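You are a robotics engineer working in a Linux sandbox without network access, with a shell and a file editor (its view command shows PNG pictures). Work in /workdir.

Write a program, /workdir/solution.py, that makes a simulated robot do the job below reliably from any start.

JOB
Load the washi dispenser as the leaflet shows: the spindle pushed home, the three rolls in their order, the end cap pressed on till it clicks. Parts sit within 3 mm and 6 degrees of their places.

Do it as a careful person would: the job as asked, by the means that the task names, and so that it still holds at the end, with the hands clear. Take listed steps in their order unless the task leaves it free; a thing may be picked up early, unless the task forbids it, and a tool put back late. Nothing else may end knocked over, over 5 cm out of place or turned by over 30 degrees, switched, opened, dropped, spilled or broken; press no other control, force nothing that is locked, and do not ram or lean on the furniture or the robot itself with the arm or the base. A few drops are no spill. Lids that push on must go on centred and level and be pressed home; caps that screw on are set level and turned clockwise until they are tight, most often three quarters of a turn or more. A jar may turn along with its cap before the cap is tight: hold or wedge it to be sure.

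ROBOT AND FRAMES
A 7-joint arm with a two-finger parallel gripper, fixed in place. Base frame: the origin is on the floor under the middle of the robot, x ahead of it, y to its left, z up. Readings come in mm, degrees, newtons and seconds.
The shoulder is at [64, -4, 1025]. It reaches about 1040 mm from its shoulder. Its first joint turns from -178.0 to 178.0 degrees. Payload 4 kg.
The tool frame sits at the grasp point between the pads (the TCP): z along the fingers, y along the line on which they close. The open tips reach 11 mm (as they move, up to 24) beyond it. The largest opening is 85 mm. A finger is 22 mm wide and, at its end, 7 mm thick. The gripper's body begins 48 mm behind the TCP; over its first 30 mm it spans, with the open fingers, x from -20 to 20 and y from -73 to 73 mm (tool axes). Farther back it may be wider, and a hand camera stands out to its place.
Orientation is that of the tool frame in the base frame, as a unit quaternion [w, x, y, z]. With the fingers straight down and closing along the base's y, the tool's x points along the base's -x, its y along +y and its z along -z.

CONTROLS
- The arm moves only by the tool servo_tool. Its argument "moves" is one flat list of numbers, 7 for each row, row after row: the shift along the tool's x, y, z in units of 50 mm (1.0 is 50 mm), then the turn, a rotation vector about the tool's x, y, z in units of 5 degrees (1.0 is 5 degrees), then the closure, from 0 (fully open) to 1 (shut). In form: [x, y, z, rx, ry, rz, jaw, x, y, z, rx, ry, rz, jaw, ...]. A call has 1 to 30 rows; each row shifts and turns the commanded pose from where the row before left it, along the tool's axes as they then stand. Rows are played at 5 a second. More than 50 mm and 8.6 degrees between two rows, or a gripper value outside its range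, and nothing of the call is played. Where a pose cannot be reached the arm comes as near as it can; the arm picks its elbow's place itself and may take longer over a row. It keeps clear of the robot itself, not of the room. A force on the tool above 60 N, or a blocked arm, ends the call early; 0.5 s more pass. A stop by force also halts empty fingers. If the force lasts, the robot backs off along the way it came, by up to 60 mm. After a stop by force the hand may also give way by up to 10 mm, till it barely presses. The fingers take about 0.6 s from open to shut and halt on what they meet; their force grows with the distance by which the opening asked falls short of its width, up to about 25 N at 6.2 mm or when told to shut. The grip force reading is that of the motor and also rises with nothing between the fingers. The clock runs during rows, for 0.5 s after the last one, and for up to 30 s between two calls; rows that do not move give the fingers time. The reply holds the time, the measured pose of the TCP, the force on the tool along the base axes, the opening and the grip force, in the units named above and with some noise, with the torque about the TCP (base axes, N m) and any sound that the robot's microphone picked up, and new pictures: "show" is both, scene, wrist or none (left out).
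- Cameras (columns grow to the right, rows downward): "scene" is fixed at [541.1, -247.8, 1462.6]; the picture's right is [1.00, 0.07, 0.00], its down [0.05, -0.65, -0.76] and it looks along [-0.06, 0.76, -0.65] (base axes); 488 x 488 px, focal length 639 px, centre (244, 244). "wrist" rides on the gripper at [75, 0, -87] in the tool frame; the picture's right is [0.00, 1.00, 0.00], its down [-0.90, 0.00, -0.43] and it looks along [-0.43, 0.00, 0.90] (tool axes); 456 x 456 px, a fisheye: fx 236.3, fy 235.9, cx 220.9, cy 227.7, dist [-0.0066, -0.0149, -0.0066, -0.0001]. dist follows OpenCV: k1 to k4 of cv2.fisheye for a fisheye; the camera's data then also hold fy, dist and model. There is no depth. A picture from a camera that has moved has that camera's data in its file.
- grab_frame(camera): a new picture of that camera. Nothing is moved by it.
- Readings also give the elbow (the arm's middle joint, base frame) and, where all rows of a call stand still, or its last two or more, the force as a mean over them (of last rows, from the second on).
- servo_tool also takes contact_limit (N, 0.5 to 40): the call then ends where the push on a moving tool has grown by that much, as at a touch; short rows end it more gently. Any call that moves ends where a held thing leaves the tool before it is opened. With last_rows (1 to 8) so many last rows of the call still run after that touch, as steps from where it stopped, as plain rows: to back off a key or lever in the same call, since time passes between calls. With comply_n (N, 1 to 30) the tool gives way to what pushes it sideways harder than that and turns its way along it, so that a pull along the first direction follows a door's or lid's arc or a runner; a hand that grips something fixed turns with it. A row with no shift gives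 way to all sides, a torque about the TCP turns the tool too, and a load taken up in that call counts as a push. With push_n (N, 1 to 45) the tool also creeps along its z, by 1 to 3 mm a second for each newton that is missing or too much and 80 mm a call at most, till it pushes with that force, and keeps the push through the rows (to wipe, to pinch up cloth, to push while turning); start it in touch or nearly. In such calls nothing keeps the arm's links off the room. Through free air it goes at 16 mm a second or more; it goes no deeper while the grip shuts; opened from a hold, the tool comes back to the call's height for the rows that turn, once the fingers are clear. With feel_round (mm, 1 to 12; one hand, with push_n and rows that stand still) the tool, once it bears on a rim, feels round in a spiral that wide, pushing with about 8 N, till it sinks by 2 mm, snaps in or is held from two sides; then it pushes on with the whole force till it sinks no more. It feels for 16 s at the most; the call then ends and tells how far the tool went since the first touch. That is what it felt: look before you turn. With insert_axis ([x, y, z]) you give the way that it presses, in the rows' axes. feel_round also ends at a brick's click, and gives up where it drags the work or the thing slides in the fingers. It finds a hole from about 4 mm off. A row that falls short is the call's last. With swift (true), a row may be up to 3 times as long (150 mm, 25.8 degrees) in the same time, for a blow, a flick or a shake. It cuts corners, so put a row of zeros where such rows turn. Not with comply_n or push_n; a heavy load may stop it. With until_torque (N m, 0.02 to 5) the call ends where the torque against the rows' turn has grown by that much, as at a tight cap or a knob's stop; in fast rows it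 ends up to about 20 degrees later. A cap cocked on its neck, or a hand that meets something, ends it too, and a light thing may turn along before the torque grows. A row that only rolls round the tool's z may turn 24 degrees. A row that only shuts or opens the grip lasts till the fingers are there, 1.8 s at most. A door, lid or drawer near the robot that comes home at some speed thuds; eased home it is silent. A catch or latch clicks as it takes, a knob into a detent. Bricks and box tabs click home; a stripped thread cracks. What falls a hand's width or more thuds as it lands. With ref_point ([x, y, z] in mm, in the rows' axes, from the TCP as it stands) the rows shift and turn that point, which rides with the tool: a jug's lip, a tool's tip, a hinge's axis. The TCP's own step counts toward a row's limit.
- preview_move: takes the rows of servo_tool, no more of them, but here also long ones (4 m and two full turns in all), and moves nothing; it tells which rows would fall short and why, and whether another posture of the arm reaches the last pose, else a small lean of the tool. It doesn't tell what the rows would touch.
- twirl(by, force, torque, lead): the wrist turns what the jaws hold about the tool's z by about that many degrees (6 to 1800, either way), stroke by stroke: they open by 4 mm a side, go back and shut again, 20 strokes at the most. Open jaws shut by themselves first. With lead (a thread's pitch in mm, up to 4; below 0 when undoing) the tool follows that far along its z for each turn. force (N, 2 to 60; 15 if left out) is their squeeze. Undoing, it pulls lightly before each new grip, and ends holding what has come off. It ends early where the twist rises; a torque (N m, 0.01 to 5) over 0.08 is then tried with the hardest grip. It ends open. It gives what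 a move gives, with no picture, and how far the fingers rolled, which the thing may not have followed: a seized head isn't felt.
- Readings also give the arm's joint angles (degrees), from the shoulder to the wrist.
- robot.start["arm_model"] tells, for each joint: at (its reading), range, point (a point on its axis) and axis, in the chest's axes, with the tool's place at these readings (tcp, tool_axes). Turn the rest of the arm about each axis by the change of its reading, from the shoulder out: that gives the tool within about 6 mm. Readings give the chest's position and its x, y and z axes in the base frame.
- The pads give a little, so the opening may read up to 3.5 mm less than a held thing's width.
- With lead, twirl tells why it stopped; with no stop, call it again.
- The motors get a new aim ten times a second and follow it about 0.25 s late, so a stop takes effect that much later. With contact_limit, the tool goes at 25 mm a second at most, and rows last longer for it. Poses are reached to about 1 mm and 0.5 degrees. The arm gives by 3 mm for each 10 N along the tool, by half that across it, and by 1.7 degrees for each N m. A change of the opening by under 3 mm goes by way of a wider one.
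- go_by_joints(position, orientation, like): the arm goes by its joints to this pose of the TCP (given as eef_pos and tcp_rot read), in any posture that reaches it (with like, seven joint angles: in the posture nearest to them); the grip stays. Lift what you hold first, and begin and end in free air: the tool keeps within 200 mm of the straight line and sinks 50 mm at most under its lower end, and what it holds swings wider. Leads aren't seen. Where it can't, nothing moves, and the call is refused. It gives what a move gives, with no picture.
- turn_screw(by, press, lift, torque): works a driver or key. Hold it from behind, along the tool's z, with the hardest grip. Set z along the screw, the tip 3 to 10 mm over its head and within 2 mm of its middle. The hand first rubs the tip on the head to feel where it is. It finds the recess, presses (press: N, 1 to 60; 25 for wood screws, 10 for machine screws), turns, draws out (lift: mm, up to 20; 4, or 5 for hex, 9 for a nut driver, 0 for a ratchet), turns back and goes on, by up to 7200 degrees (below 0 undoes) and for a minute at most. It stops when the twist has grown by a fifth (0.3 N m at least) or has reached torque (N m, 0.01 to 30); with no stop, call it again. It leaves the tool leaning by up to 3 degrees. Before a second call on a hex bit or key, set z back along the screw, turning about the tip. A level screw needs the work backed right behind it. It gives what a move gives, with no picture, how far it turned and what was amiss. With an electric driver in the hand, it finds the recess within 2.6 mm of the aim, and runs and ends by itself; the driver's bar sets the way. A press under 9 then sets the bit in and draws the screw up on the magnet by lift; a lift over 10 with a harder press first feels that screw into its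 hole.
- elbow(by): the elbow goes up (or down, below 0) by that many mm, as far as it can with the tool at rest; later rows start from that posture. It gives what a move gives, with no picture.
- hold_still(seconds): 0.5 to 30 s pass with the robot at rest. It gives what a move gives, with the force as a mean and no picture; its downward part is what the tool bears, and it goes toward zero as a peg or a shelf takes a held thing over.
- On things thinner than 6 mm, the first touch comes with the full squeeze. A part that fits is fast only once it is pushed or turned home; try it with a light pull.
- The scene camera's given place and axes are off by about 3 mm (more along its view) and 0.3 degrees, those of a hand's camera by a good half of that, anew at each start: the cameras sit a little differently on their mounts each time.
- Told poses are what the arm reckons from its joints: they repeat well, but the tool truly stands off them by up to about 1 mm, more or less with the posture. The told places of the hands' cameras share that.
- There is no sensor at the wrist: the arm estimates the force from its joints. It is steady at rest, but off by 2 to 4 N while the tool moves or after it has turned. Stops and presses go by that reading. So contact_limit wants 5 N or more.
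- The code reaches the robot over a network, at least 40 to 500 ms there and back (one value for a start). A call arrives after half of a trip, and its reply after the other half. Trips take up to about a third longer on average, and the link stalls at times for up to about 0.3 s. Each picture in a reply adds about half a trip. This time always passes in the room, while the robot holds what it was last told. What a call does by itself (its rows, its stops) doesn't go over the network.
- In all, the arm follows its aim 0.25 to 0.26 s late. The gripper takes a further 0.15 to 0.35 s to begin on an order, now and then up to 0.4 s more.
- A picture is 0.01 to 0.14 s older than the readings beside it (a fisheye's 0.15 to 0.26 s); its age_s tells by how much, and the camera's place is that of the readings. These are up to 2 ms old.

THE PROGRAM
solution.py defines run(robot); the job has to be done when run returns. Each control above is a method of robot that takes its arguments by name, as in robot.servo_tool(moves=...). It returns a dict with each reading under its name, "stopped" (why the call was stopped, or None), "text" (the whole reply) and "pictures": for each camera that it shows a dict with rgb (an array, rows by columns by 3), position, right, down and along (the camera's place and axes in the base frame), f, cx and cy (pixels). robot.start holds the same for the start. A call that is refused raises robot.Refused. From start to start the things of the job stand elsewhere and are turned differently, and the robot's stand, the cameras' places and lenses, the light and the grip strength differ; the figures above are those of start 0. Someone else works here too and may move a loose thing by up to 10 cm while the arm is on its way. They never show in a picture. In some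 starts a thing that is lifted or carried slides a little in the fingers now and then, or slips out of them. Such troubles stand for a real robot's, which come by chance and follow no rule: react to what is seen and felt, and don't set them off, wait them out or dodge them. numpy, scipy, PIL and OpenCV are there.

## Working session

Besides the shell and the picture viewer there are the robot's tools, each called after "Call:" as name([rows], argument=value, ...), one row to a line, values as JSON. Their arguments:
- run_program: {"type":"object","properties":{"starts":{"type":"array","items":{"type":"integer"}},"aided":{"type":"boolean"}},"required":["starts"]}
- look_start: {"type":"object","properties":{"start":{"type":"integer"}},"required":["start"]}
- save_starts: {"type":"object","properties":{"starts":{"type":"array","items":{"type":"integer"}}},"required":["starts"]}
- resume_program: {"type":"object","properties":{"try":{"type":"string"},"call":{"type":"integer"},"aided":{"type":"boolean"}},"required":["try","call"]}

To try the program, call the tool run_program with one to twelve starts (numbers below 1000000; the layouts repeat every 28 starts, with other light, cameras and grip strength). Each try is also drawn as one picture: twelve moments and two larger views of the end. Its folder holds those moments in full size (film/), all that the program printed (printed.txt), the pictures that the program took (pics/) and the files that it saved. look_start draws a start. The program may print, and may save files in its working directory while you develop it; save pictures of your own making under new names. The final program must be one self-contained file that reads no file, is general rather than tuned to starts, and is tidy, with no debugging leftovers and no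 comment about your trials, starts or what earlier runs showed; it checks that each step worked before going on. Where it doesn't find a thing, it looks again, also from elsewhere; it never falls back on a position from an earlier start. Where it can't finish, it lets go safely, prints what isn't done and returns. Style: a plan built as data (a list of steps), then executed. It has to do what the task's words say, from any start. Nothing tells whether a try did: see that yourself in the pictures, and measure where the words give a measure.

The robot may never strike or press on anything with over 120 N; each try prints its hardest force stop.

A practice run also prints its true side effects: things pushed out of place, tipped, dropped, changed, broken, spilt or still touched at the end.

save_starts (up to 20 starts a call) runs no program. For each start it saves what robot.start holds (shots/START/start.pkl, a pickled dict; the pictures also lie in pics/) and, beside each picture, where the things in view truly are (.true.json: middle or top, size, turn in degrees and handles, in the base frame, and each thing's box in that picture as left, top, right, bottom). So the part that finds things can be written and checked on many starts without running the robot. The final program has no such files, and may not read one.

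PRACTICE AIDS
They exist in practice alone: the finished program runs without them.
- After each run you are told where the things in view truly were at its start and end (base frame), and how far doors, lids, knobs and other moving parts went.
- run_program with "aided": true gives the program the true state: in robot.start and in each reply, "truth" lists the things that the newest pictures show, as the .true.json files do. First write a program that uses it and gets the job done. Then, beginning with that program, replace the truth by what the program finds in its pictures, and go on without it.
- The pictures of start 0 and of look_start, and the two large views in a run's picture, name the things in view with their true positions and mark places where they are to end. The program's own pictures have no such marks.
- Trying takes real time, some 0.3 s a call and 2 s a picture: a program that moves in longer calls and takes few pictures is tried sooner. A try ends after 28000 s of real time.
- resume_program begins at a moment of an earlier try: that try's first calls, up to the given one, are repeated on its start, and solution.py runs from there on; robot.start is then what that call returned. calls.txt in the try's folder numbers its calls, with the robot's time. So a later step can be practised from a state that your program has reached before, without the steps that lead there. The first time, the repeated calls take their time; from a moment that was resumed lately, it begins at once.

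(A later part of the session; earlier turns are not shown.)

```bash
cd /workdir; ls; wc -l src/*; cat build.sh; cat dev/sum.sh; cat src/d_task.py
```

```text
build.sh
dev
pics
runs
shots
solution.py
src
src_v1
start0
v
  296 src/a_geom.py
  346 src/b_vision.py
  169 src/c_arm.py
  570 src/d_task.py
 1381 total
#!/bin/sh
cd /workdir
if [ "$1" = final ]; then cat src/*.py > solution.py
elif [ "$1" = drop ]; then (cat src/*.py dev/hook.py; sed "s/DROP_PROB/$2/; s/+SEED/+${3:-0}/" dev/drop.py) > solution.py
else cat src/*.py dev/hook.py > solution.py; fi; python -c "import solution"
#!/bin/sh
# usage: sum.sh RUN [pattern]
for d in /workdir/runs/$1_start*; do echo == $(basename $d); grep -E "${2:-DROP|FIND|SETDOWN|PRINT|cpu|PICKED.*tilt [2-9][0-9]}" $d/dev.txt | sed -E 's/the force on the tool changed by as much as was aske?/touch/; s/array//g; s/ +/ /g' | cut -c1-150 | head -${3:-30}; done


# ---------------------------------------------------------------- the job

@dataclass
class Step:
    """One part to be loaded. Places are those of its origin along the dispenser's axis."""
    shape: Shape
    finish: str      # "home": pushed to its stop, "place": set at its place, "click": pressed on
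    front: float     # where it is lined up, clear of everything
    entry: float     # where it first meets its seat
    borne: float     # from where on the seat bears it
    place: float     # where it is to end
    slack: float     # how far off that place it is left without a second push
    diameter: float  # where the fingers take it
    hold_at: float   # where along its axis they take it
    depth: float     # how far their tips reach beyond its axis


PLAN = [
    #    shape    finish   front entry borne place slack diameter hold_at depth
    Step(SPINDLE, "home",  27.0, 20.0, 10.0,  0.5,  2.0,  24.0,   28.0,    7.5),
    Step(PINK,    "place", 70.5, 55.5, 43.5,  8.2,  2.5,  38.0,    6.0,   12.0),
    Step(GREEN,   "place", 70.5, 55.5, 43.5, 23.4,  2.5,  38.0,    6.0,   12.0),
    Step(PURPLE,  "place", 70.5, 55.5, 43.5, 38.8,  1.5,  38.0,    6.0,   12.0),
    Step(CAP,     "click", 70.5, 63.5, 60.5, 56.0,  2.5,  38.0,    6.0,   12.0),
]

SURVEY = [(50, 580), (36, 580), (22, 610), (8, 650)]         # bearing and distance of each picture
PROBES = [(0, 0), (0, 0.9), (0, -0.9), (1, 0), (-1, 0),      # sideways and upward, for each try at a seat
          (1.3, 1.3), (-1.3, 1.3), (1.3, -1.3), (-1.3, -1.3)]
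PRESSES = [(5.0, 1.5, 7), (9.0, 1.5, 8), (7.0, 11.0, 1)]     # downward, stroke and strokes, on the cap
DROOP = make_pose(-0.4 * Z, turn(1.8 * Y))                   # of the spindle in its socket
TOLERANCE = 2.5  # greatest error of a loaded part's place
LIKELY = 0.22    # least rating for which a spot is worth a close look
SURE = 0.55      # least support of a fit in close pictures
HOVER = 42       # how far short of a part the hand stops to look
GAP = 14         # how much wider than a part the fingers open
THICKNESS = 15   # of a roll or the cap
TOUCH = 5        # N
ATTEMPTS = 8


def cost_of(option):
    return option[0]


def along(distance):
    return make_pose(distance * X)


def rolled(angle):
    return make_pose(axes=turn(angle * X))


def load_on(socket, steps):
    """The parts of these steps, each with its pose on the dispenser."""
    return [(step.shape, socket @ DROOP @ along(step.place)) for step in steps]


def grip_on(step, sense, pitch, lean=0):
    """The tool's pose in the frame of the part; sense is 1 if the camera is on the outer side.

    The hand is pitched outward and leaned round the axis. The pads stay behind the part's inner
    face, and the tips over what it lies on.
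    """
    sin_pitch, sin_lean, sin_double = np.abs(np.sin(np.radians([pitch, lean, 2 * pitch])))
    depth = step.depth - (11 * sin_pitch + 12 * sin_lean if step.shape is SPINDLE else 6 * sin_lean)
    crossing = make_pose((step.hold_at + 5.5 * sin_double) * X, turn(pitch * Y))
    return crossing @ axis_pose((finger_tip(step.diameter) - depth) * Z, sense * X, -Z)


def by_faces(grip):
    return abs(grip[0, 1]) > 0.7


def girth(step, grip):
    """How wide the part is between the pads."""
    return THICKNESS if by_faces(grip) else step.diameter


def suits_loading(step, grip):
    """Whether the hand stands about upright on the part, and can press the cap with its pads clear."""
    crossing = grip[0, 3] - grip[2, 3] * grip[0, 2] / grip[2, 2]
    return not by_faces(grip) and abs(grip[0, 2]) < 0.45 and (step.finish != "click" or 2 < crossing < 13)


class Loader:
    def __init__(self, robot):
        self.arm = Arm(robot)
        self.table = None
        self.poses = {}      # where each thing was last seen
        self.refuted = []    # (shape, pose) where a close look showed that it is not
        self.blocked = []    # poses of the tool that something was in the way of
        self.overview = []   # two pictures of the dispenser as it stands now
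        self.loaded = []     # the steps that are done
        self.held = None     # the step of the part in the hand
        self.in_hand = None  # that part's pose in the tool frame
        self.borne = False   # whether the dispenser would bear it

    # ------------------------------------------------------------ finding things

    def held_girth(self):
        return girth(self.held, inverse(self.in_hand))

    def still_held(self):
        return self.held is not None and self.arm.width > self.held_girth() - 5

    def look(self, measure=True):
        """Take a picture, and measure in it how a held part sits in the fingers."""
        view = self.arm.look()
        if self.held:
            shape = self.held.shape
            if not self.still_held():
                raise Trouble("it slipped out of the fingers")
            if measure:
                pose, support = fit_widely(shape, [view], view.tool @ self.in_hand, (3, 0.5, 3, 0.01, 4, 0.7),
                                           (12, 0, 12, 0, 20, 0), self.others(shape))
                if support < 0.5:
                    raise Trouble("it is not to be made out in the fingers")
                self.in_hand = inverse(view.tool) @ pose
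            view.covers.append((shape, view.tool @ self.in_hand))
        return view

    def others(self, shape):
        """The things known to stand on the table or to be loaded, but for this one."""
        return [(other, pose) for other, pose in self.poses.items() if other is not shape]

    def put(self, shape, pose):
        """Note where a thing is; what is loaded goes with the dispenser."""
        self.poses[shape] = pose
        if shape is DISPENSER:
            self.poses.update(load_on(pose, self.loaded))

    def survey(self):
        """Look along the table, keeping off its far end, and find what is on it."""
        def look_from(place):
            self.arm.travel(within_reach(hand_down(place + Z * (TABLE + 210), bearing(place) + 90)))
            return self.look()

        self.arm.unfold(hand_down(heading(45) * 470 + Z * (TABLE + 310), 135))
        *first, last = (heading(azimuth) * distance for azimuth, distance in SURVEY)
        views = [look_from(place) for place in first]
        self.table = table = Table(views)
        views.append(look_from(last + table.along * max(0, table.end + 110 - last @ table.along)))
        self.arm.calibrate(views)
        table.trace_end(views)
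        table.map_clutter(views)
        for shape in [DISPENSER] + [step.shape for step in PLAN]:
            self.search_for(shape, views)

    def search_for(self, shape, views):
        """Note the likeliest place of a thing; a place counts for less each time that it was refuted."""
        def chance(hit):
            return hit[0] * 0.7 ** sum(s is shape and alike(pose, hit[1], 25, 181) for s, pose in self.refuted)

        best = max(search(shape, views, self.table), key=chance, default=None)
        if best and chance(best) > LIKELY:
            self.put(shape, best[1])

    def find(self, shape):
        """Look along the whole table for a thing whose place isn't known, from two sides."""
        table = self.table
        for side, height in ((1, 190), (-1, 230)):
            if shape in self.poses:
                return
            views = []
            for offset in np.linspace(max(table.end + 160, -450), 220, 6)[::-side]:
                place = table.middle(table.along * offset, TABLE + height)
                place -= table.inward * max(0, np.hypot(*place[:2]) - 740)
                self.arm.travel(within_reach(hand_down(place, bearing(side * table.along))), table)
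                views.append(self.look())
            table.map_clutter(views)
            for other in {shape, *(step.shape for step in PLAN if step not in self.loaded and step is not self.held)}:
                self.search_for(other, views)
        if shape not in self.poses:
            raise Trouble(f"the {shape.name} is nowhere to be seen")

    def measure(self, shape, views, guess, load):
        """The pose of a thing near a guess, or None; a part may also lean on something."""
        if shape is DISPENSER:
            others = load_on(guess, load)
            pose, support = fit_widely(shape, views, guess, (5, 5, 1.5, 0.01, 0.01, 5), (4, 4, 0, 0, 0, 0), others)
        else:
            others = self.others(shape)
            pose, support = fit_widely(shape, views, guess, (5, 5, 3, 0.01, 1, 5), (4, 4, 8, 0, 0, 0), others)
            if support < 0.75:
                leaning, more = fit_widely(shape, views, guess, (4, 4, 4, 0.01, 8, 8), (4, 4, 4, 0, 20, 20), others)
                if more - 0.1 > support:
                    pose, support = leaning, more - 0.1
        over_table = pose[2, 3] > TABLE + min(height for _, height in shape.lies) - 5
        if support > SURE and over_table and rate_in_all(shape, views, pose, others) > 0.36:
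            return turned_to_its_hole(pose, views[-1]) if shape is CAP else pose
        return None

    def follow(self, shape, views, load=()):
        """Measure a thing in close pictures, or else search the last for it; tells whether it was found."""
        last = self.poses.pop(shape)

        def guesses():
            yield last
            yield from (pose for rating, pose in search(shape, views[-1:], self.table)[:3] if rating > LIKELY)

        for guess in guesses():
            pose = self.measure(shape, views, guess, load)
            if pose is not None:
                self.put(shape, pose)
                return True
        self.refuted.append((shape, last))
        return False

    def view_dispenser(self, load):
        """Measure the dispenser, with the parts of these steps on it, from above and from the side."""
        arm, views, points = self.arm, [], hand_points(self.arm.opening)
        for _ in range(8):
            self.find(DISPENSER)
            socket = self.poses[DISPENSER]
            tools = [socket @ hand_down(28 * X + (CARRY - socket[2, 3]) * Z - 53 * heading(yaw), yaw)
                     for yaw in (0, 180)]
            tool = min(tools, key=lambda t: self.strain(t, points) + 0.2 * abs(wrist_angle(t) - arm.wrist))
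            if views:
                tool = shifted(views[0].tool, -75 * np.sign(socket[:3, 1] @ self.table.inward) * socket[:3, 1])
            tool = within_reach(tool)
            room = self.table.clearance(carry(tool, points))
            arm.travel(shifted(tool, self.table.inward * min(0, room - 20)), self.table)
            views.append(self.look())
            if not self.follow(DISPENSER, views, load) or not alike(socket, self.poses[DISPENSER], 15, 10):
                views = []
            if len(views) == 2:
                self.overview = views
                return
        raise Trouble("the dispenser could not be made out clearly")

    def dispenser_stays(self, view):
        """Whether a picture shows the dispenser where it was measured; if not, the overview is void."""
        socket = self.poses[DISPENSER]
        pose, support = fit_widely(DISPENSER, [view], socket, (5, 5, 0.3, 0.01, 0.01, 5), (8, 0, 0, 0, 0, 0),
                                   load_on(socket, self.loaded))
        if support < 0.5 or not alike(pose, socket, 2.5, 2):
            self.overview = []
        return bool(self.overview)

    def seat_for(self, step, views):
        """The frame along whose axis the part goes in: the socket's, or that of the loaded spindle."""
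        socket = self.poses[DISPENSER]
        if step.shape is SPINDLE:
            return socket
        pose, support = fit(SPINDLE, views, socket @ DROOP, (0.3, 0.3, 0.1, 0.01, 0.2, 1), self.others(SPINDLE), 3)
        return pose if support > 0.4 else socket @ DROOP

    def inspect(self, step):
        """The pose in which a part sits on the dispenser; None if it isn't there."""
        self.view_dispenser(self.loaded + [step])
        axis, others = self.poses[DISPENSER] @ DROOP, self.others(step.shape)
        for x in np.arange(step.place, step.entry, 12):
            pose, support = fit_widely(step.shape, self.overview, axis @ along(x), (5, 0.5, 1, 0.01, 1, 1),
                                       (4, 0, 0, 0, 0, 0), others)
            if support > 0.5 and rate_in_all(step.shape, self.overview, pose, others) > 0.42:
                return pose
        return None

    # ------------------------------------------------------------ choosing poses of the hand

    def strain(self, tool, points, obstacles=()):
        """Nought if the hand at this pose is well within reach and clear of the things round it."""
        points = carry(tool, points)
        gap = min((shape.distance(carry(inverse(pose), points)) for shape, pose in obstacles
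                   if np.linalg.norm(pose[:3, 3] - tool[:3, 3]) < 320), default=50)
        return (awkwardness(tool) + 8 * max(0, 8 - gap) + 60 * max(0, 2 - gap)
                + 1.5 * max(0, 20 - self.table.clearance(points))
                + max(0, self.table.end - 25 - (points @ self.table.along).min())
                + 20 * max(0, TABLE + 2 - points[:, 2].min()))

    def low_strain(self, tool, points, obstacles, clutter):
        """The same for a hand that comes down to the table itself, where rests and other things lie."""
        placed = carry(tool, points)
        over = placed[np.isfinite(clutter.query(placed[:, :2], distance_upper_bound=6)[0])]
        return (self.strain(tool, points, obstacles) + 1.5 * (TABLE + 30 - over[:, 2].min(initial=TABLE + 30))
                + 0.03 * abs(wrist_angle(tool) - self.arm.wrist))

    def lean_at_seat(self, step, grip):
        """The cost of loading a part that is held so, and the best lean of the hand for it."""
        socket, points = self.poses[DISPENSER], hand_points(step.diameter + GAP)
        loose = [(s.shape, self.poses[s.shape]) for s in PLAN[PLAN.index(step) + 1:] if s.shape in self.poses]
        return min((abs(lean) + max(self.strain(socket @ along(x) @ rolled(lean) @ grip, points, loose)
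                                    for x in (step.front, step.place)), lean) for lean in range(-18, 19, 6))

    def upright_grips(self, step):
        """The ways to take a part whose axis is level: (cost, tool's pose, the same in the part's frame)."""
        pose, obstacles = self.poses[step.shape], self.others(step.shape)
        ways = [pose, pose @ HALF_TURN] if step.finish == "place" else [pose]
        points = hand_points(step.diameter + GAP)
        for sense, pitch in product((1, -1), range(-15, 16, 5)):
            at_seat, _ = self.lean_at_seat(step, grip_on(step, sense, pitch))
            for way, lean in product(ways, range(-20, 21, 4)):
                grip = grip_on(step, sense, pitch, lean)
                tool = axis_pose(way[:3, 3], way[:3, 0]) @ rolled(lean) @ grip
                turning = (abs(wrist_angle(tool) - self.arm.wrist)
                           + abs(wrist_angle(tool) - wrist_angle(self.poses[DISPENSER] @ grip)))
                cost = at_seat + self.strain(tool, points, obstacles) + abs(lean) + 2 * abs(pitch)
                yield cost + 0.03 * turning, tool, grip

    def face_grips(self, step):
        """The ways to lift a standing roll or cap by its faces, for when its sides are boxed in."""
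        pose, obstacles = self.poses[step.shape], self.others(step.shape)
        points = hand_points(THICKNESS + GAP)
        for sense, lean in product((1, -1), range(-20, 21, 10)):
            grip = axis_pose((finger_tip(THICKNESS) - 2) * Z, sense * Y, -Z)
            tool = axis_pose(pose[:3, 3], pose[:3, 0]) @ rolled(lean) @ grip
            cost = self.strain(tool, points, obstacles) + abs(lean) + 0.03 * abs(wrist_angle(tool) - self.arm.wrist)
            yield cost + 140, tool, grip

    def slanting_grips(self, step):
        """The ways to take a part that has fallen over, slanting so that it can be stood up."""
        pose, obstacles = self.poses[step.shape], self.others(step.shape)
        flip = np.eye(4) if pose[2, 0] > 0 else HALF_TURN
        points, clutter = hand_points(step.diameter + GAP), self.table.clutter
        clutter = KDTree(clutter[np.linalg.norm((clutter - pose[:3, 3])[:, :2], axis=1) > 34, :2])
        for pitch, lean in product(range(15, 46, 5), range(0, 360, 15)):
            grip = flip @ grip_on(step, 1, pitch)
            tool = axis_pose(pose[:3, 3], pose[:3, 0], X) @ rolled(lean) @ grip
            cost = self.low_strain(tool, points, obstacles, clutter) + 2 * max(0, pitch - 40)
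            yield cost + 0.5 * angle_between(tool[:3, 2], -Z), tool, grip

    def best_grip(self, step, chosen):
        """The tool's pose for taking a loose part, in the room and in its frame; near the one chosen before."""
        if lying(self.poses[step.shape]):
            options = [*self.slanting_grips(step)]
        else:
            options = [*self.upright_grips(step), *(self.face_grips(step) if step.shape is not SPINDLE else ())]

        def cost(option):
            own, tool, _ = option
            change = 0 if chosen is None else min(40, 0.6 * np.linalg.norm(turn_between(chosen, tool)))
            failures = sum(alike(way, other, 15, 35) for way in (tool, tool @ HALF_TURN) for other in self.blocked)
            return own + change + 80 * failures

        return min(options, key=cost)[1:]

    def places_to_stand(self):
        """The ways to stand the held part on a bare spot of the table: (cost, the part's pose)."""
        step, table = self.held, self.table
        points, clutter = hand_points(self.held_girth() + GAP), KDTree(table.clutter[:, :2])
        spots = [table.along * offset + table.inward * (table.front + depth) + Z * (TABLE + step.diameter / 2)
                 for offset, depth in product(np.arange(table.end + 160, 200, 25), (70, 100, 130, 160))]
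        spots = [(max(0, 65 - clutter.query(spot[:2])[0]) + 0.03 * np.linalg.norm(spot - self.arm.pose[:3, 3]), spot)
                 for spot in spots]
        for (cost, spot), angle in product(sorted(spots, key=cost_of)[:30], range(0, 360, 20)):
            pose = axis_pose(spot, heading(angle)) @ along(-step.hold_at)
            cost += self.low_strain(pose @ inverse(self.in_hand), points, self.others(step.shape), clutter)
            yield cost + 10 * abs(heading(angle) @ table.along), pose

    # ------------------------------------------------------------ taking and leaving a part

    def take(self, step, tool, grip):
        """Go in along the fingers from just short of a part, and shut them on it."""
        arm, hover, width = self.arm, backed(tool, HOVER), girth(step, grip)
        arm.go(hover)
        arm.settle(hover)
        tool = backed(arm.aim, -HOVER)
        if not arm.move(tool, stride=5, contact_limit=10) and not alike(arm.pose, tool, 3, 5):
            self.blocked.append(tool)
            arm.move(hover)
            raise Trouble("the fingers met something on the way down")
        arm.grip(0)
        if abs(arm.width - width + 0.6) > 2.5:
            self.blocked.append(tool)
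            arm.grip(width + GAP)
            arm.move(hover)
            raise Trouble("the fingers missed it")
        self.held, self.in_hand = step, inverse(grip)

    def pick(self, step):
        """Go over a part, measure it from high up and from close by, and lift it off the table."""
        arm, tool, close = self.arm, None, False
        for _ in range(8):
            self.find(DISPENSER)
            self.find(step.shape)
            tool, grip = self.best_grip(step, tool)
            hover, arm.opening = backed(tool, HOVER), girth(step, grip) + GAP
            if close and alike(arm.aim, hover, 10, 20):
                self.take(step, tool, grip)
                del self.poses[step.shape]
                arm.go(shifted(backed(tool, 20), 15 * Z), stride=15)
                return
            close = alike(arm.aim, shifted(hover, Z * (arm.aim[2, 3] - hover[2, 3])), 25, 20)
            if close:
                arm.go(hover, stride=20)
            else:
                arm.travel(within_reach(shifted(hover, Z * (CARRY - hover[2, 3]))), self.table)
            close &= self.follow(step.shape, [self.look()])
        raise Trouble("it could not be made out clearly")

    def retake(self, step, pose):
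        """Grip a part that sits on the dispenser."""
        options = []
        for sense, pitch in product((1, -1), range(-15, 16, 5)):
            grip = grip_on(step, sense, pitch)
            cost, lean = self.lean_at_seat(step, grip)
            tool = pose @ rolled(lean) @ grip
            options.append((cost + 2 * abs(pitch) + 0.05 * abs(wrist_angle(tool) - self.arm.wrist), tool, grip))
        _, tool, grip = min(options, key=cost_of)
        self.arm.travel(backed(tool, HOVER), self.table)
        self.take(step, tool, grip)
        self.borne = True

    def release(self):
        self.arm.grip(self.held_girth() + GAP)
        self.held, self.borne = None, False
        self.arm.go(backed(self.arm.aim, HOVER), stride=15)

    def set_down(self):
        """Stand the held part on the table with its axis level."""
        _, pose = min(self.places_to_stand(), key=cost_of)
        tool = pose @ inverse(self.in_hand)
        self.arm.travel(shifted(tool, 25 * Z), self.table)
        self.arm.move(shifted(tool, -3 * Z), stride=2.5, contact_limit=TOUCH)
        if self.still_held():
            self.put(self.held.shape, pose)
        self.release()

    def empty_hand(self):
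        if self.held:
            self.arm.grip(0)
            if self.still_held() and not self.borne:
                self.set_down()
            else:
                self.release()

    # ------------------------------------------------------------ loading a part

    def depth_of_held(self, seat):
        return (inverse(seat) @ self.arm.pose @ self.in_hand)[0, 3]

    def line_up(self, step, probe):
        """Bring the held part just short of its seat; returns the seat, or None if the dispenser has moved."""
        arm, views = self.arm, []
        if not self.overview:
            self.view_dispenser(self.loaded)
        seat = self.seat_for(step, self.overview)

        def tool_at(x):
            cost, lean = self.lean_at_seat(step, inverse(self.in_hand))
            if cost > 80 or not suits_loading(step, inverse(self.in_hand)):
                raise Trouble("it sits badly in the fingers")
            return seat @ make_pose((x, *probe)) @ rolled(lean) @ inverse(self.in_hand)

        arm.travel(shifted(tool_at(step.front), 52 * Z), self.table)
        views.append(self.look())
        if not self.dispenser_stays(views[-1]):
            return None
        arm.move(shifted(tool_at(step.front), 45 * Z))
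        arrived = arm.move(tool_at(step.front), stride=5, contact_limit=10)
        views.append(self.look())
        if not (self.dispenser_stays(views[-1]) and arrived):
            return None
        # Seat and part are measured in the same pictures, so that the camera's own errors cancel.
        socket = self.poses[DISPENSER]
        socket, support = fit(DISPENSER, views, socket, (2, 2, 0.3, 0.01, 0.01, 1), load_on(socket, self.loaded))
        if support > SURE:
            self.put(DISPENSER, socket)
            seat = self.seat_for(step, views)
        start = tool_at(step.entry + 4)
        arm.move(start, stride=3, contact_limit=10)
        arm.settle(start, contact_limit=10)
        return seat

    def slide(self, seat, goal):
        """Slide the held part along its seat to goal, or as far as it goes; returns how far that is."""
        before, depth = np.inf, self.depth_of_held(seat)
        while depth > goal + 0.5 and before - depth > 1 and self.still_held():
            self.arm.move(shifted(self.arm.aim, seat[:3, 0] * (goal - depth)), stride=1.5, contact_limit=TOUCH)
            before, depth = depth, self.depth_of_held(seat)
        return depth

    def insert(self, step):
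        """Feed the held part in till its seat bears it, watching that it doesn't push the dispenser along."""
        arm = self.arm
        for probe in PROBES:
            seat = self.line_up(step, probe)
            if seat is None:
                seat = self.line_up(step, probe)
            if seat is None:
                continue
            if all(self.slide(seat, goal) < goal + 2 and self.dispenser_stays(self.look(measure=False))
                   for goal in sorted({step.entry - 5, step.borne - 2}, reverse=True)):
                self.borne = True
                arm.move(shifted(arm.aim, -seat[:3, 1:3] @ probe))
                return seat
            arm.move(shifted(arm.aim, seat[:3, 0] * (step.front - self.depth_of_held(seat))), stride=4)
        raise Trouble("it would not go in")

    def clicked(self):
        return any("snap" in sound or "click" in sound for sound in self.arm.sounds)

    def press(self, seat):
        """Press the cap till it clicks; bearing down on it keeps the dispenser from sliding away."""
        arm = self.arm
        for downward, stroke, strokes in PRESSES:
            if self.clicked() or not self.still_held():
                return
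            arm.move(shifted(arm.aim, -downward * Z), stride=2.5)
            for _ in range(strokes):
                if not self.clicked():
                    arm.move(shifted(arm.aim, -stroke * seat[:3, 0]))
            lag = (arm.pose[:3, 3] - arm.aim[:3, 3]) @ seat[:3, 0]
            arm.move(shifted(arm.aim, lag * seat[:3, 0] + downward * Z))

    def fetch(self, step):
        """Get a part into the hand, held so that it can be loaded."""
        self.pick(step)
        if not suits_loading(step, inverse(self.in_hand)):
            self.look(measure=not by_faces(inverse(self.in_hand)))
            self.set_down()
            self.pick(step)

    def load(self, step):
        """Load a part from the table, or push it on if it is on the dispenser already, and check it."""
        self.arm.opening = step.diameter + GAP
        pose = None if self.overview and step.shape in self.poses else self.inspect(step)
        if pose is None:
            self.fetch(step)
            self.arm.sounds.clear()
            seat, slack = self.insert(step), step.slack
        else:
            self.retake(step, pose)
            seat, slack = self.poses[DISPENSER] @ DROOP, TOLERANCE
        if step.finish == "click":
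            self.slide(seat, step.place - 1)
            self.press(seat)
        self.slide(seat, step.place - (0 if step.finish == "place" else 4))
        self.release()
        self.check(step, slack)
        self.loaded.append(step)
        self.put(DISPENSER, self.poses[DISPENSER])

    def check(self, step, slack):
        pose = self.inspect(step)
        if pose is None:
            raise Trouble("it did not stay on the dispenser")
        error = carry(inverse(self.poses[DISPENSER]), pose[:3, 3])[0] - step.place
        if abs(error) > slack:
            raise Trouble(f"it is {error:.1f} mm off its place")
        if step.finish == "click" and not self.clicked():
            raise Trouble("it has not clicked")

    def withdraw(self):
        self.arm.go(within_reach(shifted(self.arm.aim, Z * (CARRY + 60 - self.arm.aim[2, 3]))))

    def attempt(self, name, action, *arguments):
        """Try an action, each time with an empty hand, till it works; tells whether it did."""
        for _ in range(ATTEMPTS):
            try:
                self.empty_hand()
                action(*arguments)
                return True
            except Trouble as trouble:
                print(f"{name}: {trouble}")
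        return False


def run(robot):
    loader = Loader(robot)
    if loader.attempt("survey", loader.survey):
        for step in PLAN:
            if not loader.attempt(step.shape.name, loader.load, step):
                break
    loader.attempt("withdrawal", loader.withdraw)
    left = [step.shape.name for step in PLAN if step not in loader.loaded]
    print("Not loaded: " + ", ".join(left) if left else "The dispenser is loaded.")
```

```bash
cd /workdir; cat src/a_geom.py src/c_arm.py
```

```text
"""Load the washi dispenser: spindle, pink, green and purple roll, end cap.

Lengths are in mm and angles in degrees; a pose is a 4 x 4 matrix. Each part has its axis along
its own x, which points away from the dispenser's tower once the part is in place. The
dispenser's frame sits in the mouth of its socket, so that every place is a point on its x axis.
"""
from copy import copy
from dataclasses import dataclass, field
from functools import cached_property
from itertools import product

import cv2
import numpy as np
from scipy.spatial import KDTree
from scipy.spatial.transform import Rotation

X, Y, Z = np.eye(3)
TABLE = 740.0        # height of the table top
TABLE_DEPTH = 272.0  # from its front edge to the foot of the leaflets


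class Trouble(Exception):
    """A step did not go as planned."""


# ---------------------------------------------------------------- poses

def unit(v):
    return v / (np.linalg.norm(v, axis=-1, keepdims=True) + 1e-12)


def level(v):
    """The horizontal direction of v."""
    return unit(v * (1, 1, 0))


def heading(angle):
    return np.array([np.cos(np.radians(angle)), np.sin(np.radians(angle)), 0.0])


def bearing(v):
    return np.degrees(np.arctan2(v[1], v[0]))


def wrap(angle):
    return (angle + 180) % 360 - 180


def turn(rotation_vector):
    return Rotation.from_rotvec(rotation_vector, degrees=True).as_matrix()


def turn_between(a, b):
    """The rotation vector, in the axes of pose a, that leads to the axes of pose b."""
    return Rotation.from_matrix(a[:3, :3].T @ b[:3, :3]).as_rotvec(degrees=True)


def make_pose(position=(0, 0, 0), axes=np.eye(3)):
    pose = np.eye(4)
    pose[:3, :3], pose[:3, 3] = axes, position
    return pose


def axis_pose(position, axis, up=Z):
    """A pose with its x along axis and its z as near to up as may be."""
    side = unit(np.cross(up + 1e-6 * X, axis))
    return make_pose(position, np.column_stack([axis, side, np.cross(axis, side)]))


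def nudge(six):
    """The pose that a shift (three numbers) and a rotation vector (three more) stand for."""
    return make_pose(six[:3], turn(six[3:]))


def shifted(pose, by):
    return make_pose(pose[:3, 3] + by, pose[:3, :3])


def carry(pose, points):
    return points @ pose[:3, :3].T + pose[:3, 3]


def angle_between(a, b):
    return np.degrees(np.arccos(np.clip(unit(a) @ unit(b), -1, 1)))


def alike(a, b, distance, angle):
    """Whether two poses differ by less than this in place and in the direction of their x axes."""
    return np.linalg.norm(a[:3, 3] - b[:3, 3]) < distance and angle_between(a[:3, 0], b[:3, 0]) < angle


inverse = np.linalg.inv
HALF_TURN = make_pose(axes=turn(180 * Z))


# ---------------------------------------------------------------- shapes

def line(a, b, spacing):
    """Points along a straight edge, and the edge's direction at each."""
    a, b = np.array(a, float), np.array(b, float)
    count = max(2, int(np.linalg.norm(b - a) / spacing))
    points = a + (b - a) * ((np.arange(count) + 1) / (count + 1))[:, None]
    return points, np.tile(unit(b - a), (count, 1))


def circle(x, radius, arc=(0, 360), spacing=2.0):
    """Points along a circle round the x axis, and its direction at each."""
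    count = int(np.radians(arc[1] - arc[0]) * radius / spacing)
    a = np.radians(arc[0] + (arc[1] - arc[0]) * (np.arange(count) + 0.5) / count)
    return (np.column_stack([np.full(count, x), radius * np.cos(a), radius * np.sin(a)]),
            np.column_stack([0 * a, -np.sin(a), np.cos(a)]))


def slab(start, step, low, high):
    """Where rays enter and leave the space between two planes."""
    step = np.where(np.abs(step) < 1e-9, 1e-9, step)
    a, b = (low - start) / step, (high - start) / step
    return np.minimum(a, b), np.maximum(a, b)


SKIN = 0.3  # solids hide what lies deeper in or behind them than this


@dataclass
class Block:
    low: tuple
    high: tuple
    rounding: float = 0.0  # radius of its edges

    def distance(self, points):
        return np.linalg.norm(points - np.clip(points, self.low, self.high), axis=1)

    def flanks(self, eye):
        """The lines on the level, rounded edges that bound the block as seen from eye."""
        lines, core = [], np.array([self.low, self.high]) + self.rounding * np.array([[1], [-1]])
        for along, across in ((0, 1), (1, 0)) if self.rounding else ():
            for side, storey in ((0, 0), (0, 1), (1, 0), (1, 1)):
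                ends = core.copy()
                ends[:, across], ends[:, 2] = core[side, across], core[storey, 2]
                normal = unit(np.cross(eye - ends[0], np.eye(3)[along]))
                normal *= np.sign(normal[2] * (storey - 0.5))
                if normal[across] * (side - 0.5) > 0:
                    lines.append(line(*(ends + self.rounding * normal), 2.5))
        return lines

    def hides(self, points, eye):
        skin = SKIN + 0.3 * self.rounding
        enter, leave = slab(points, eye - points, np.add(self.low, skin), np.subtract(self.high, skin))
        return np.maximum(enter.max(1), 0) < np.minimum(leave.min(1), 1)

    def edges(self, spacing, along=(0, 1, 2)):
        ends = np.array([self.low, self.high], float)
        corners = [np.array([i, j, k]) for i in (0, 1) for j in (0, 1) for k in (0, 1)]
        return [line(ends[c, range(3)], ends[c + np.eye(3, dtype=int)[axis], range(3)], spacing)
                for axis in along for c in corners if not c[axis]]


@dataclass
class Rod:
    """A cylinder round the x axis, with a through bore or without."""
    x0: float
    x1: float
    radius: float
    bore: float = 0.0

    def distance(self, points):
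        return np.hypot(points[:, 0] - np.clip(points[:, 0], self.x0, self.x1),
                        np.maximum(np.hypot(points[:, 1], points[:, 2]) - self.radius, 0))

    def hides(self, points, eye):
        step = eye - points
        enter, leave = slab(points[:, 0], step[:, 0], self.x0 + SKIN, self.x1 - SKIN)
        enter, leave = np.maximum(enter, 0), np.minimum(leave, 1)
        p, d = points[:, 1:], step[:, 1:]
        nearest = np.clip(-(p * d).sum(1) / ((d * d).sum(1) + 1e-9), enter, leave)
        near, first, last = (np.linalg.norm(p + d * t[:, None], axis=1) for t in (nearest, enter, leave))
        return (enter < leave) & (near < self.radius - SKIN) & (np.maximum(first, last) > self.bore)

    def flanks(self, eye):
        """The two straight lines that bound the rod as seen from eye."""
        distance = np.hypot(eye[1], eye[2])
        if distance < 1.5 * self.radius:
            return []
        angles = np.arctan2(eye[2], eye[1]) + np.array([1, -1]) * np.arccos(self.radius / distance)
        return [line((self.x0, y, z), (self.x1, y, z), 2.0)
                for y, z in self.radius * np.column_stack([np.cos(angles), np.sin(angles)])]

    def skin(self):
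        """Points spread over the rod's side."""
        count = max(2, int((self.x1 - self.x0) / 6))
        return np.vstack([circle(x, self.radius, spacing=4.0)[0]
                          for x in np.linspace(self.x0 + 2.5, self.x1 - 2.5, count)])


@dataclass(eq=False)
class Shape:
    name: str
    solids: list
    edges: list                                  # (points, directions) of each sharp edge
    patches: dict = field(default_factory=dict)  # colour: points on the surface that have it
    shading: float = 0.6                         # weight of brightness, beside hue, in its edges
    mark: tuple = ()                             # colour, middle and size of the spot to search for
    lies: list = field(default_factory=list)     # (axis, height) for each way that it may lie

    def hides(self, points, eye):
        return np.any([solid.hides(points, eye) for solid in self.solids], axis=0)

    def distance(self, points):
        return min(solid.distance(points).min() for solid in self.solids)

    def outline(self, eye):
        """The edge points that face eye (given in the shape's frame), and their directions."""
        edges = self.edges + [flank for solid in self.solids for flank in solid.flanks(eye)]
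        points, directions = (np.vstack(part) for part in zip(*edges))
        seen = ~self.hides(points, eye)
        return points[seen], directions[seen]


def grid(xs, ys, zs):
    return np.stack(np.meshgrid(xs, ys, zs), -1).reshape(-1, 3).astype(float)


def any_heading(heights, step, span=360):
    return [(heading(angle), height) for height in heights for angle in range(0, span, step)]


def disc_lies(span):
    """A roll or the cap stands or lies flat on a rest, the table or the dispenser."""
    return any_heading((27, 19, 39), 15, span) + [(Z, height) for height in (7.5, 17, 26.5)]


def roll_shape(colour):
    body = Rod(-7.5, 7.5, 18.9, bore=12.7)
    rims = [circle(x, r) for x in (-7.5, 7.5) for r in (18.9, 13.9)]
    faces = [circle(x, 16.3, spacing=4.0)[0] for x in (-7.5, 7.5)]
    return Shape(f"{colour} roll", [body], rims, {colour: np.vstack([body.skin(), *faces])}, 0.15,
                 (colour, (0, 0, 0), 8), disc_lies(180))


def cap_shape():
    body, crown = Rod(-7.2, 5.5, 18.87), Rod(5.0, 7.4, 16.9)
    rims = [circle(-7.0, 18.87), circle(5.5, 18.87), circle(7.4, 16.9), circle(-7.5, 5.4, spacing=1.2)]
    faces = [circle(x, 13.0, spacing=8.0)[0] for x in (-7.5, 7.5)]
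    return Shape("end cap", [body, crown], rims, {"pale": np.vstack([body.skin(), *faces])}, 0.6,
                 ("white", (0, 0, 8), 7), disc_lies(360))


def spindle_shape():
    tenon, body, peg = Rod(-19.4, 0.5, 7.9), Rod(-0.1, 46.0, 11.9), Rod(45.5, 55.3, 4.95)
    rims = [circle(-19.4, 7.75), circle(-0.1, 11.85), circle(46.0, 11.9), circle(55.3, 4.95, spacing=1.5)]
    return Shape("spindle", [tenon, body, peg], rims, {"wood": np.vstack([tenon.skin(), body.skin()])}, 0.4,
                 ("wood", (22, 0, -4), 16), any_heading((20, 12, 31), 8))


def dispenser_shape():
    top = -38.4
    base = Block((-30.0, -65.4, -57.2), (81.0, 40.3, top), rounding=4.0)
    blade = Block((0.8, -61.2, top), (56.1, -57.6, -22.8))
    post = Block((-24.8, -19.5, top - 1), (0.0, 19.5, -10.0))
    head = Rod(-24.8, 0.0, 22.0)
    rims = [circle(-24.8, 22.0, (-20, 200)), circle(0.0, 22.0, (-20, 200)), circle(0.0, 8.1, spacing=1.5)]
    colours = {"plain": np.vstack([grid(range(-20, 75, 15), range(-48, 35, 15), [top]), head.skin()]),
               "pink": grid(range(4, 55, 4), [-60.5, -58.3], [-22.8])}
    return Shape("dispenser", [base, blade, post, head], blade.edges(2.5, (0, 2)) + rims, colours, 0.6,
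                 ("pink", (28.5, -59.4, -26), 12), any_heading((58,), 6))


def finger_tip(width):
    """How far the finger tips reach beyond the TCP at this opening."""
    return 11 + 57 * (np.sqrt(1 - (0.656 - (85 - width) / 114) ** 2) - 0.755)


def hand_shape(width):
    """The gripper in the tool frame; its edges are the pads' outlines against the room."""
    tip, half = finger_tip(width), width / 2 + 0.2
    solids, edges = [Block((-20, -45, -80), (20, 45, -48)), Block((-37, -45, -140), (37, 45, -68))], []
    for side in (1, -1):
        def block(x, y0, y1, z0, z1):
            return Block((-x, min(side * y0, side * y1), z0), (x, max(side * y0, side * y1), z1))
        solids += [block(11, half, half + 7, tip - 38, tip), block(11, half + 6, half + 16, tip - 40, tip - 15),
                   block(14, half, 75, tip - 55, tip - 38), block(19, 0.5 * half + 5, 75, -80, tip - 54)]
        y = side * half
        edges += [line((-10, y, tip), (6, y, tip), 1.0), line((-11, y, tip - 1), (-11, y, tip - 30), 1.5)]
    return Shape("hand", solids, edges)


def hand_points(width):
    """Points on the gripper, its camera and the wrist, for keeping them clear of things."""
    blocks = [*hand_shape(width).solids, Block((45, -20, -120), (98, 20, -80)), Block((-60, -28, -135), (0, 28, -85))]
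    wrist = [Block((-46, -48, -180), (85, 48, -138)), Block((-46, -46, -350), (46, 46, -180))]
    return np.vstack([points for group, spacing in ((blocks, 12), (wrist, 25)) for block in group
                      for points, _ in block.edges(spacing)] + [grid(*zip(b.low, b.high)) for b in blocks])


DISPENSER, SPINDLE, CAP = dispenser_shape(), spindle_shape(), cap_shape()
PINK, GREEN, PURPLE = (roll_shape(colour) for colour in ("pink", "green", "purple"))


# ---------------------------------------------------------------- the arm

SHOULDER = np.array([62.0, -4.0, 1025.0])
UPPER_ARM, FOREARM = 421.0, 314.0
WRIST = 309.5           # from the wrist's middle to the TCP
REACH = 715.0           # of the wrist from the shoulder, with the elbow still bent
CARRY = TABLE + 135     # height of the TCP at which a held part clears everything on the table
OPEN = 85.0


def hand_down(position, yaw):
    return axis_pose(position, heading(yaw), -Z)


def overreach(tool):
    return np.linalg.norm(carry(tool, -WRIST * Z) - SHOULDER) - REACH


def within_reach(tool):
    """The pose, leaned towards the robot as far as the arm needs."""
    hinge = np.cross(level(tool[:3, 3]), Z)
    leaned = [make_pose(tool[:3, 3], turn(lean * hinge) @ tool[:3, :3]) for lean in range(0, 40, 2)]
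    return next((pose for pose in leaned if overreach(pose) <= 0), leaned[-1])


def wrist_joints(tool):
    """What the last three joints read at this pose if the elbow is up."""
    way = carry(tool, -WRIST * Z) - SHOULDER
    span = np.clip(np.linalg.norm(way), 150, 730)
    elbow_axis = np.cross(Z, level(way))
    drop = np.degrees(np.arccos((span ** 2 + FOREARM ** 2 - UPPER_ARM ** 2) / (2 * span * FOREARM)))
    forearm = turn(drop * elbow_axis) @ unit(way)
    wrist_axis = unit(np.cross(forearm, tool[:3, 2]))
    return (angle_between(elbow_axis, wrist_axis), angle_between(forearm, tool[:3, 2]),
            bearing(np.cross(tool[:3, 2], wrist_axis) @ tool[:3, :3]))


def wrist_angle(tool):
    return wrist_joints(tool)[2]


def awkwardness(tool):
    """Nought if the arm takes this pose with all its joints well within their ranges."""
    twist, bend, roll = wrist_joints(tool)
    return (5 * max(0, overreach(tool), -390 - overreach(tool)) + max(0, twist - 80)
            + 4 * max(0, 20 - bend, bend - 103) + 0.5 * max(0, abs(roll) - 160))


def backed(tool, distance):
    return tool @ make_pose(-distance * Z)


class Arm:
    """Moves the tool to poses. Rows count from the commanded pose, which is kept as the aim."""

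    def __init__(self, robot):
        self.robot = robot
        self.opening = OPEN
        self.camera_shift = np.zeros(3)
        self.sounds = []
        self.note(robot.start)
        self.aim = self.pose

    def note(self, reply):
        w, x, y, z = reply["tcp_rot"]
        self.pose = make_pose(reply["eef_pos"], Rotation.from_quat([x, y, z, w]).as_matrix())
        self.width, self.joints = reply["width"], reply["joint angles"]
        self.wrist = self.joints[-1]
        self.sounds.append(str(reply.get("heard", "")))
        self.reply = reply

    def call(self, control, **arguments):
        try:
            self.note(control(**arguments))
        except self.robot.Refused as refusal:
            raise Trouble(f"a move was refused ({refusal})") from refusal

    def play(self, poses, **options):
        """One call, with a row for each pose; tells whether it ran to its end."""
        moves = []
        for last, pose in zip([self.aim, *poses], poses):
            moves += [*carry(inverse(last), pose[:3, 3]) / 50, *turn_between(last, pose) / 5,
                      1 - self.opening / OPEN]
        self.call(self.robot.servo_tool, moves=[float(number) for number in moves], **options)
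        arrived = not self.reply["stopped"] and alike(self.pose, poses[-1], 15, 6)
        self.aim = poses[-1] if arrived else self.pose
        return arrived

    def move(self, *targets, stride=30.0, **options):
        """Go through the targets on straight lines; tells whether nothing stopped the arm."""
        poses = [self.aim]
        for target in targets:
            start = poses[-1]
            six = np.append(carry(inverse(start), target[:3, 3]), turn_between(start, target))
            count = int(max(np.linalg.norm(six[:3]) / stride, np.linalg.norm(six[3:]) / 8)) + 1
            poses += [start @ nudge(six * (k + 1) / count) for k in range(count)]
        return all(self.play(poses[k:k + 30], **options) for k in range(1, len(poses), 30))

    def go(self, *targets, **options):
        """A move through free air."""
        if not self.move(*targets, **options):
            raise Trouble(f"the arm did not get there ({self.reply['stopped'] or 'out of reach'})")

    def settle(self, target, **options):
        """Go to a pose near by, and make up for what the joints' friction leaves of the way."""
        for _ in range(3):
            miss = target[:3, 3] - self.pose[:3, 3]
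            if np.linalg.norm(miss) < 0.4 and np.linalg.norm(turn_between(self.aim, target)) < 0.5:
                break
            if not self.move(make_pose(self.aim[:3, 3] + miss, target[:3, :3]), stride=3, **options):
                break

    def unfold(self, target):
        """If the shoulder is bent over backward, go by the joints to a posture in which it isn't."""
        if self.joints[1] < 0:
            _, bend, roll = wrist_joints(target)
            x, y, z, w = Rotation.from_matrix(target[:3, :3]).as_quat().tolist()
            self.call(self.robot.go_by_joints, position=target[:3, 3].tolist(), orientation=[w, x, y, z],
                      like=[float(angle) for angle in (bearing(target[:3, 3]), 20, 0, 85, 0, bend, roll)])
            self.aim = self.pose

    def raise_elbow(self):
        """Bring the elbow back up if it has drifted far to one side."""
        if abs(self.joints[2]) > 55:
            self.call(self.robot.elbow, by=250)
            self.aim = self.pose

    def travel(self, target, table=None):
        """Go by way of the carrying height; a long turn is made over the middle of the table."""
        self.raise_elbow()
        first, last = (within_reach(shifted(pose, Z * max(0, CARRY - pose[2, 3]))) for pose in (self.aim, target))
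        here = self.wrist + wrap(wrist_angle(first) - self.wrist)
        there = wrist_angle(last)
        if abs(there) > 170:
            there = min(there, there - 360 * np.sign(there), key=lambda angle: abs(angle - here))
        way = []
        if abs(there - here) > 45:
            a, b = (table.middle(pose[:3, 3], pose[2, 3]) if table else pose[:3, 3] for pose in (first, last))
            for share in np.linspace(0, 1, 5):
                place = a + share * (b - a)
                way.append(within_reach(hand_down(place, bearing(place - SHOULDER) + here + share * (there - here))))
        self.go(first, *way, last, target)
        self.raise_elbow()

    def grip(self, opening):
        self.opening = opening
        self.play([self.aim] * 3)

    def look(self):
        self.play([self.aim] * 2, show="wrist")
        return View(self.reply["pictures"]["wrist"], self.pose, self.width, self.camera_shift)

    def calibrate(self, views):
        """Learn how the camera sits on its mount from where the open fingers show in its pictures."""
        shifts = []
        for view in map(copy, views):
            view.covers = []
            pose, support = max((fit(view.hand, [view], view.tool @ make_pose(start), (4, 4, 4, 0.01, 0.01, 0.01))
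                                 for start in grid((-2, 2), (-2, 2), (-4, 0, 4))), key=lambda hit: hit[1])
            if support > 0.7:
                pose, _ = fit(view.hand, [view], pose, (4, 4, 4, 0.01, 0.01, 0.01), reach=2)
                shifts.append(carry(inverse(pose), view.tool[:3, 3]))
        if shifts:
            shift = np.median(shifts, axis=0)
            self.camera_shift = self.camera_shift + shift
            for view in views:
                view.eye = view.eye + view.tool[:3, :3] @ shift
```

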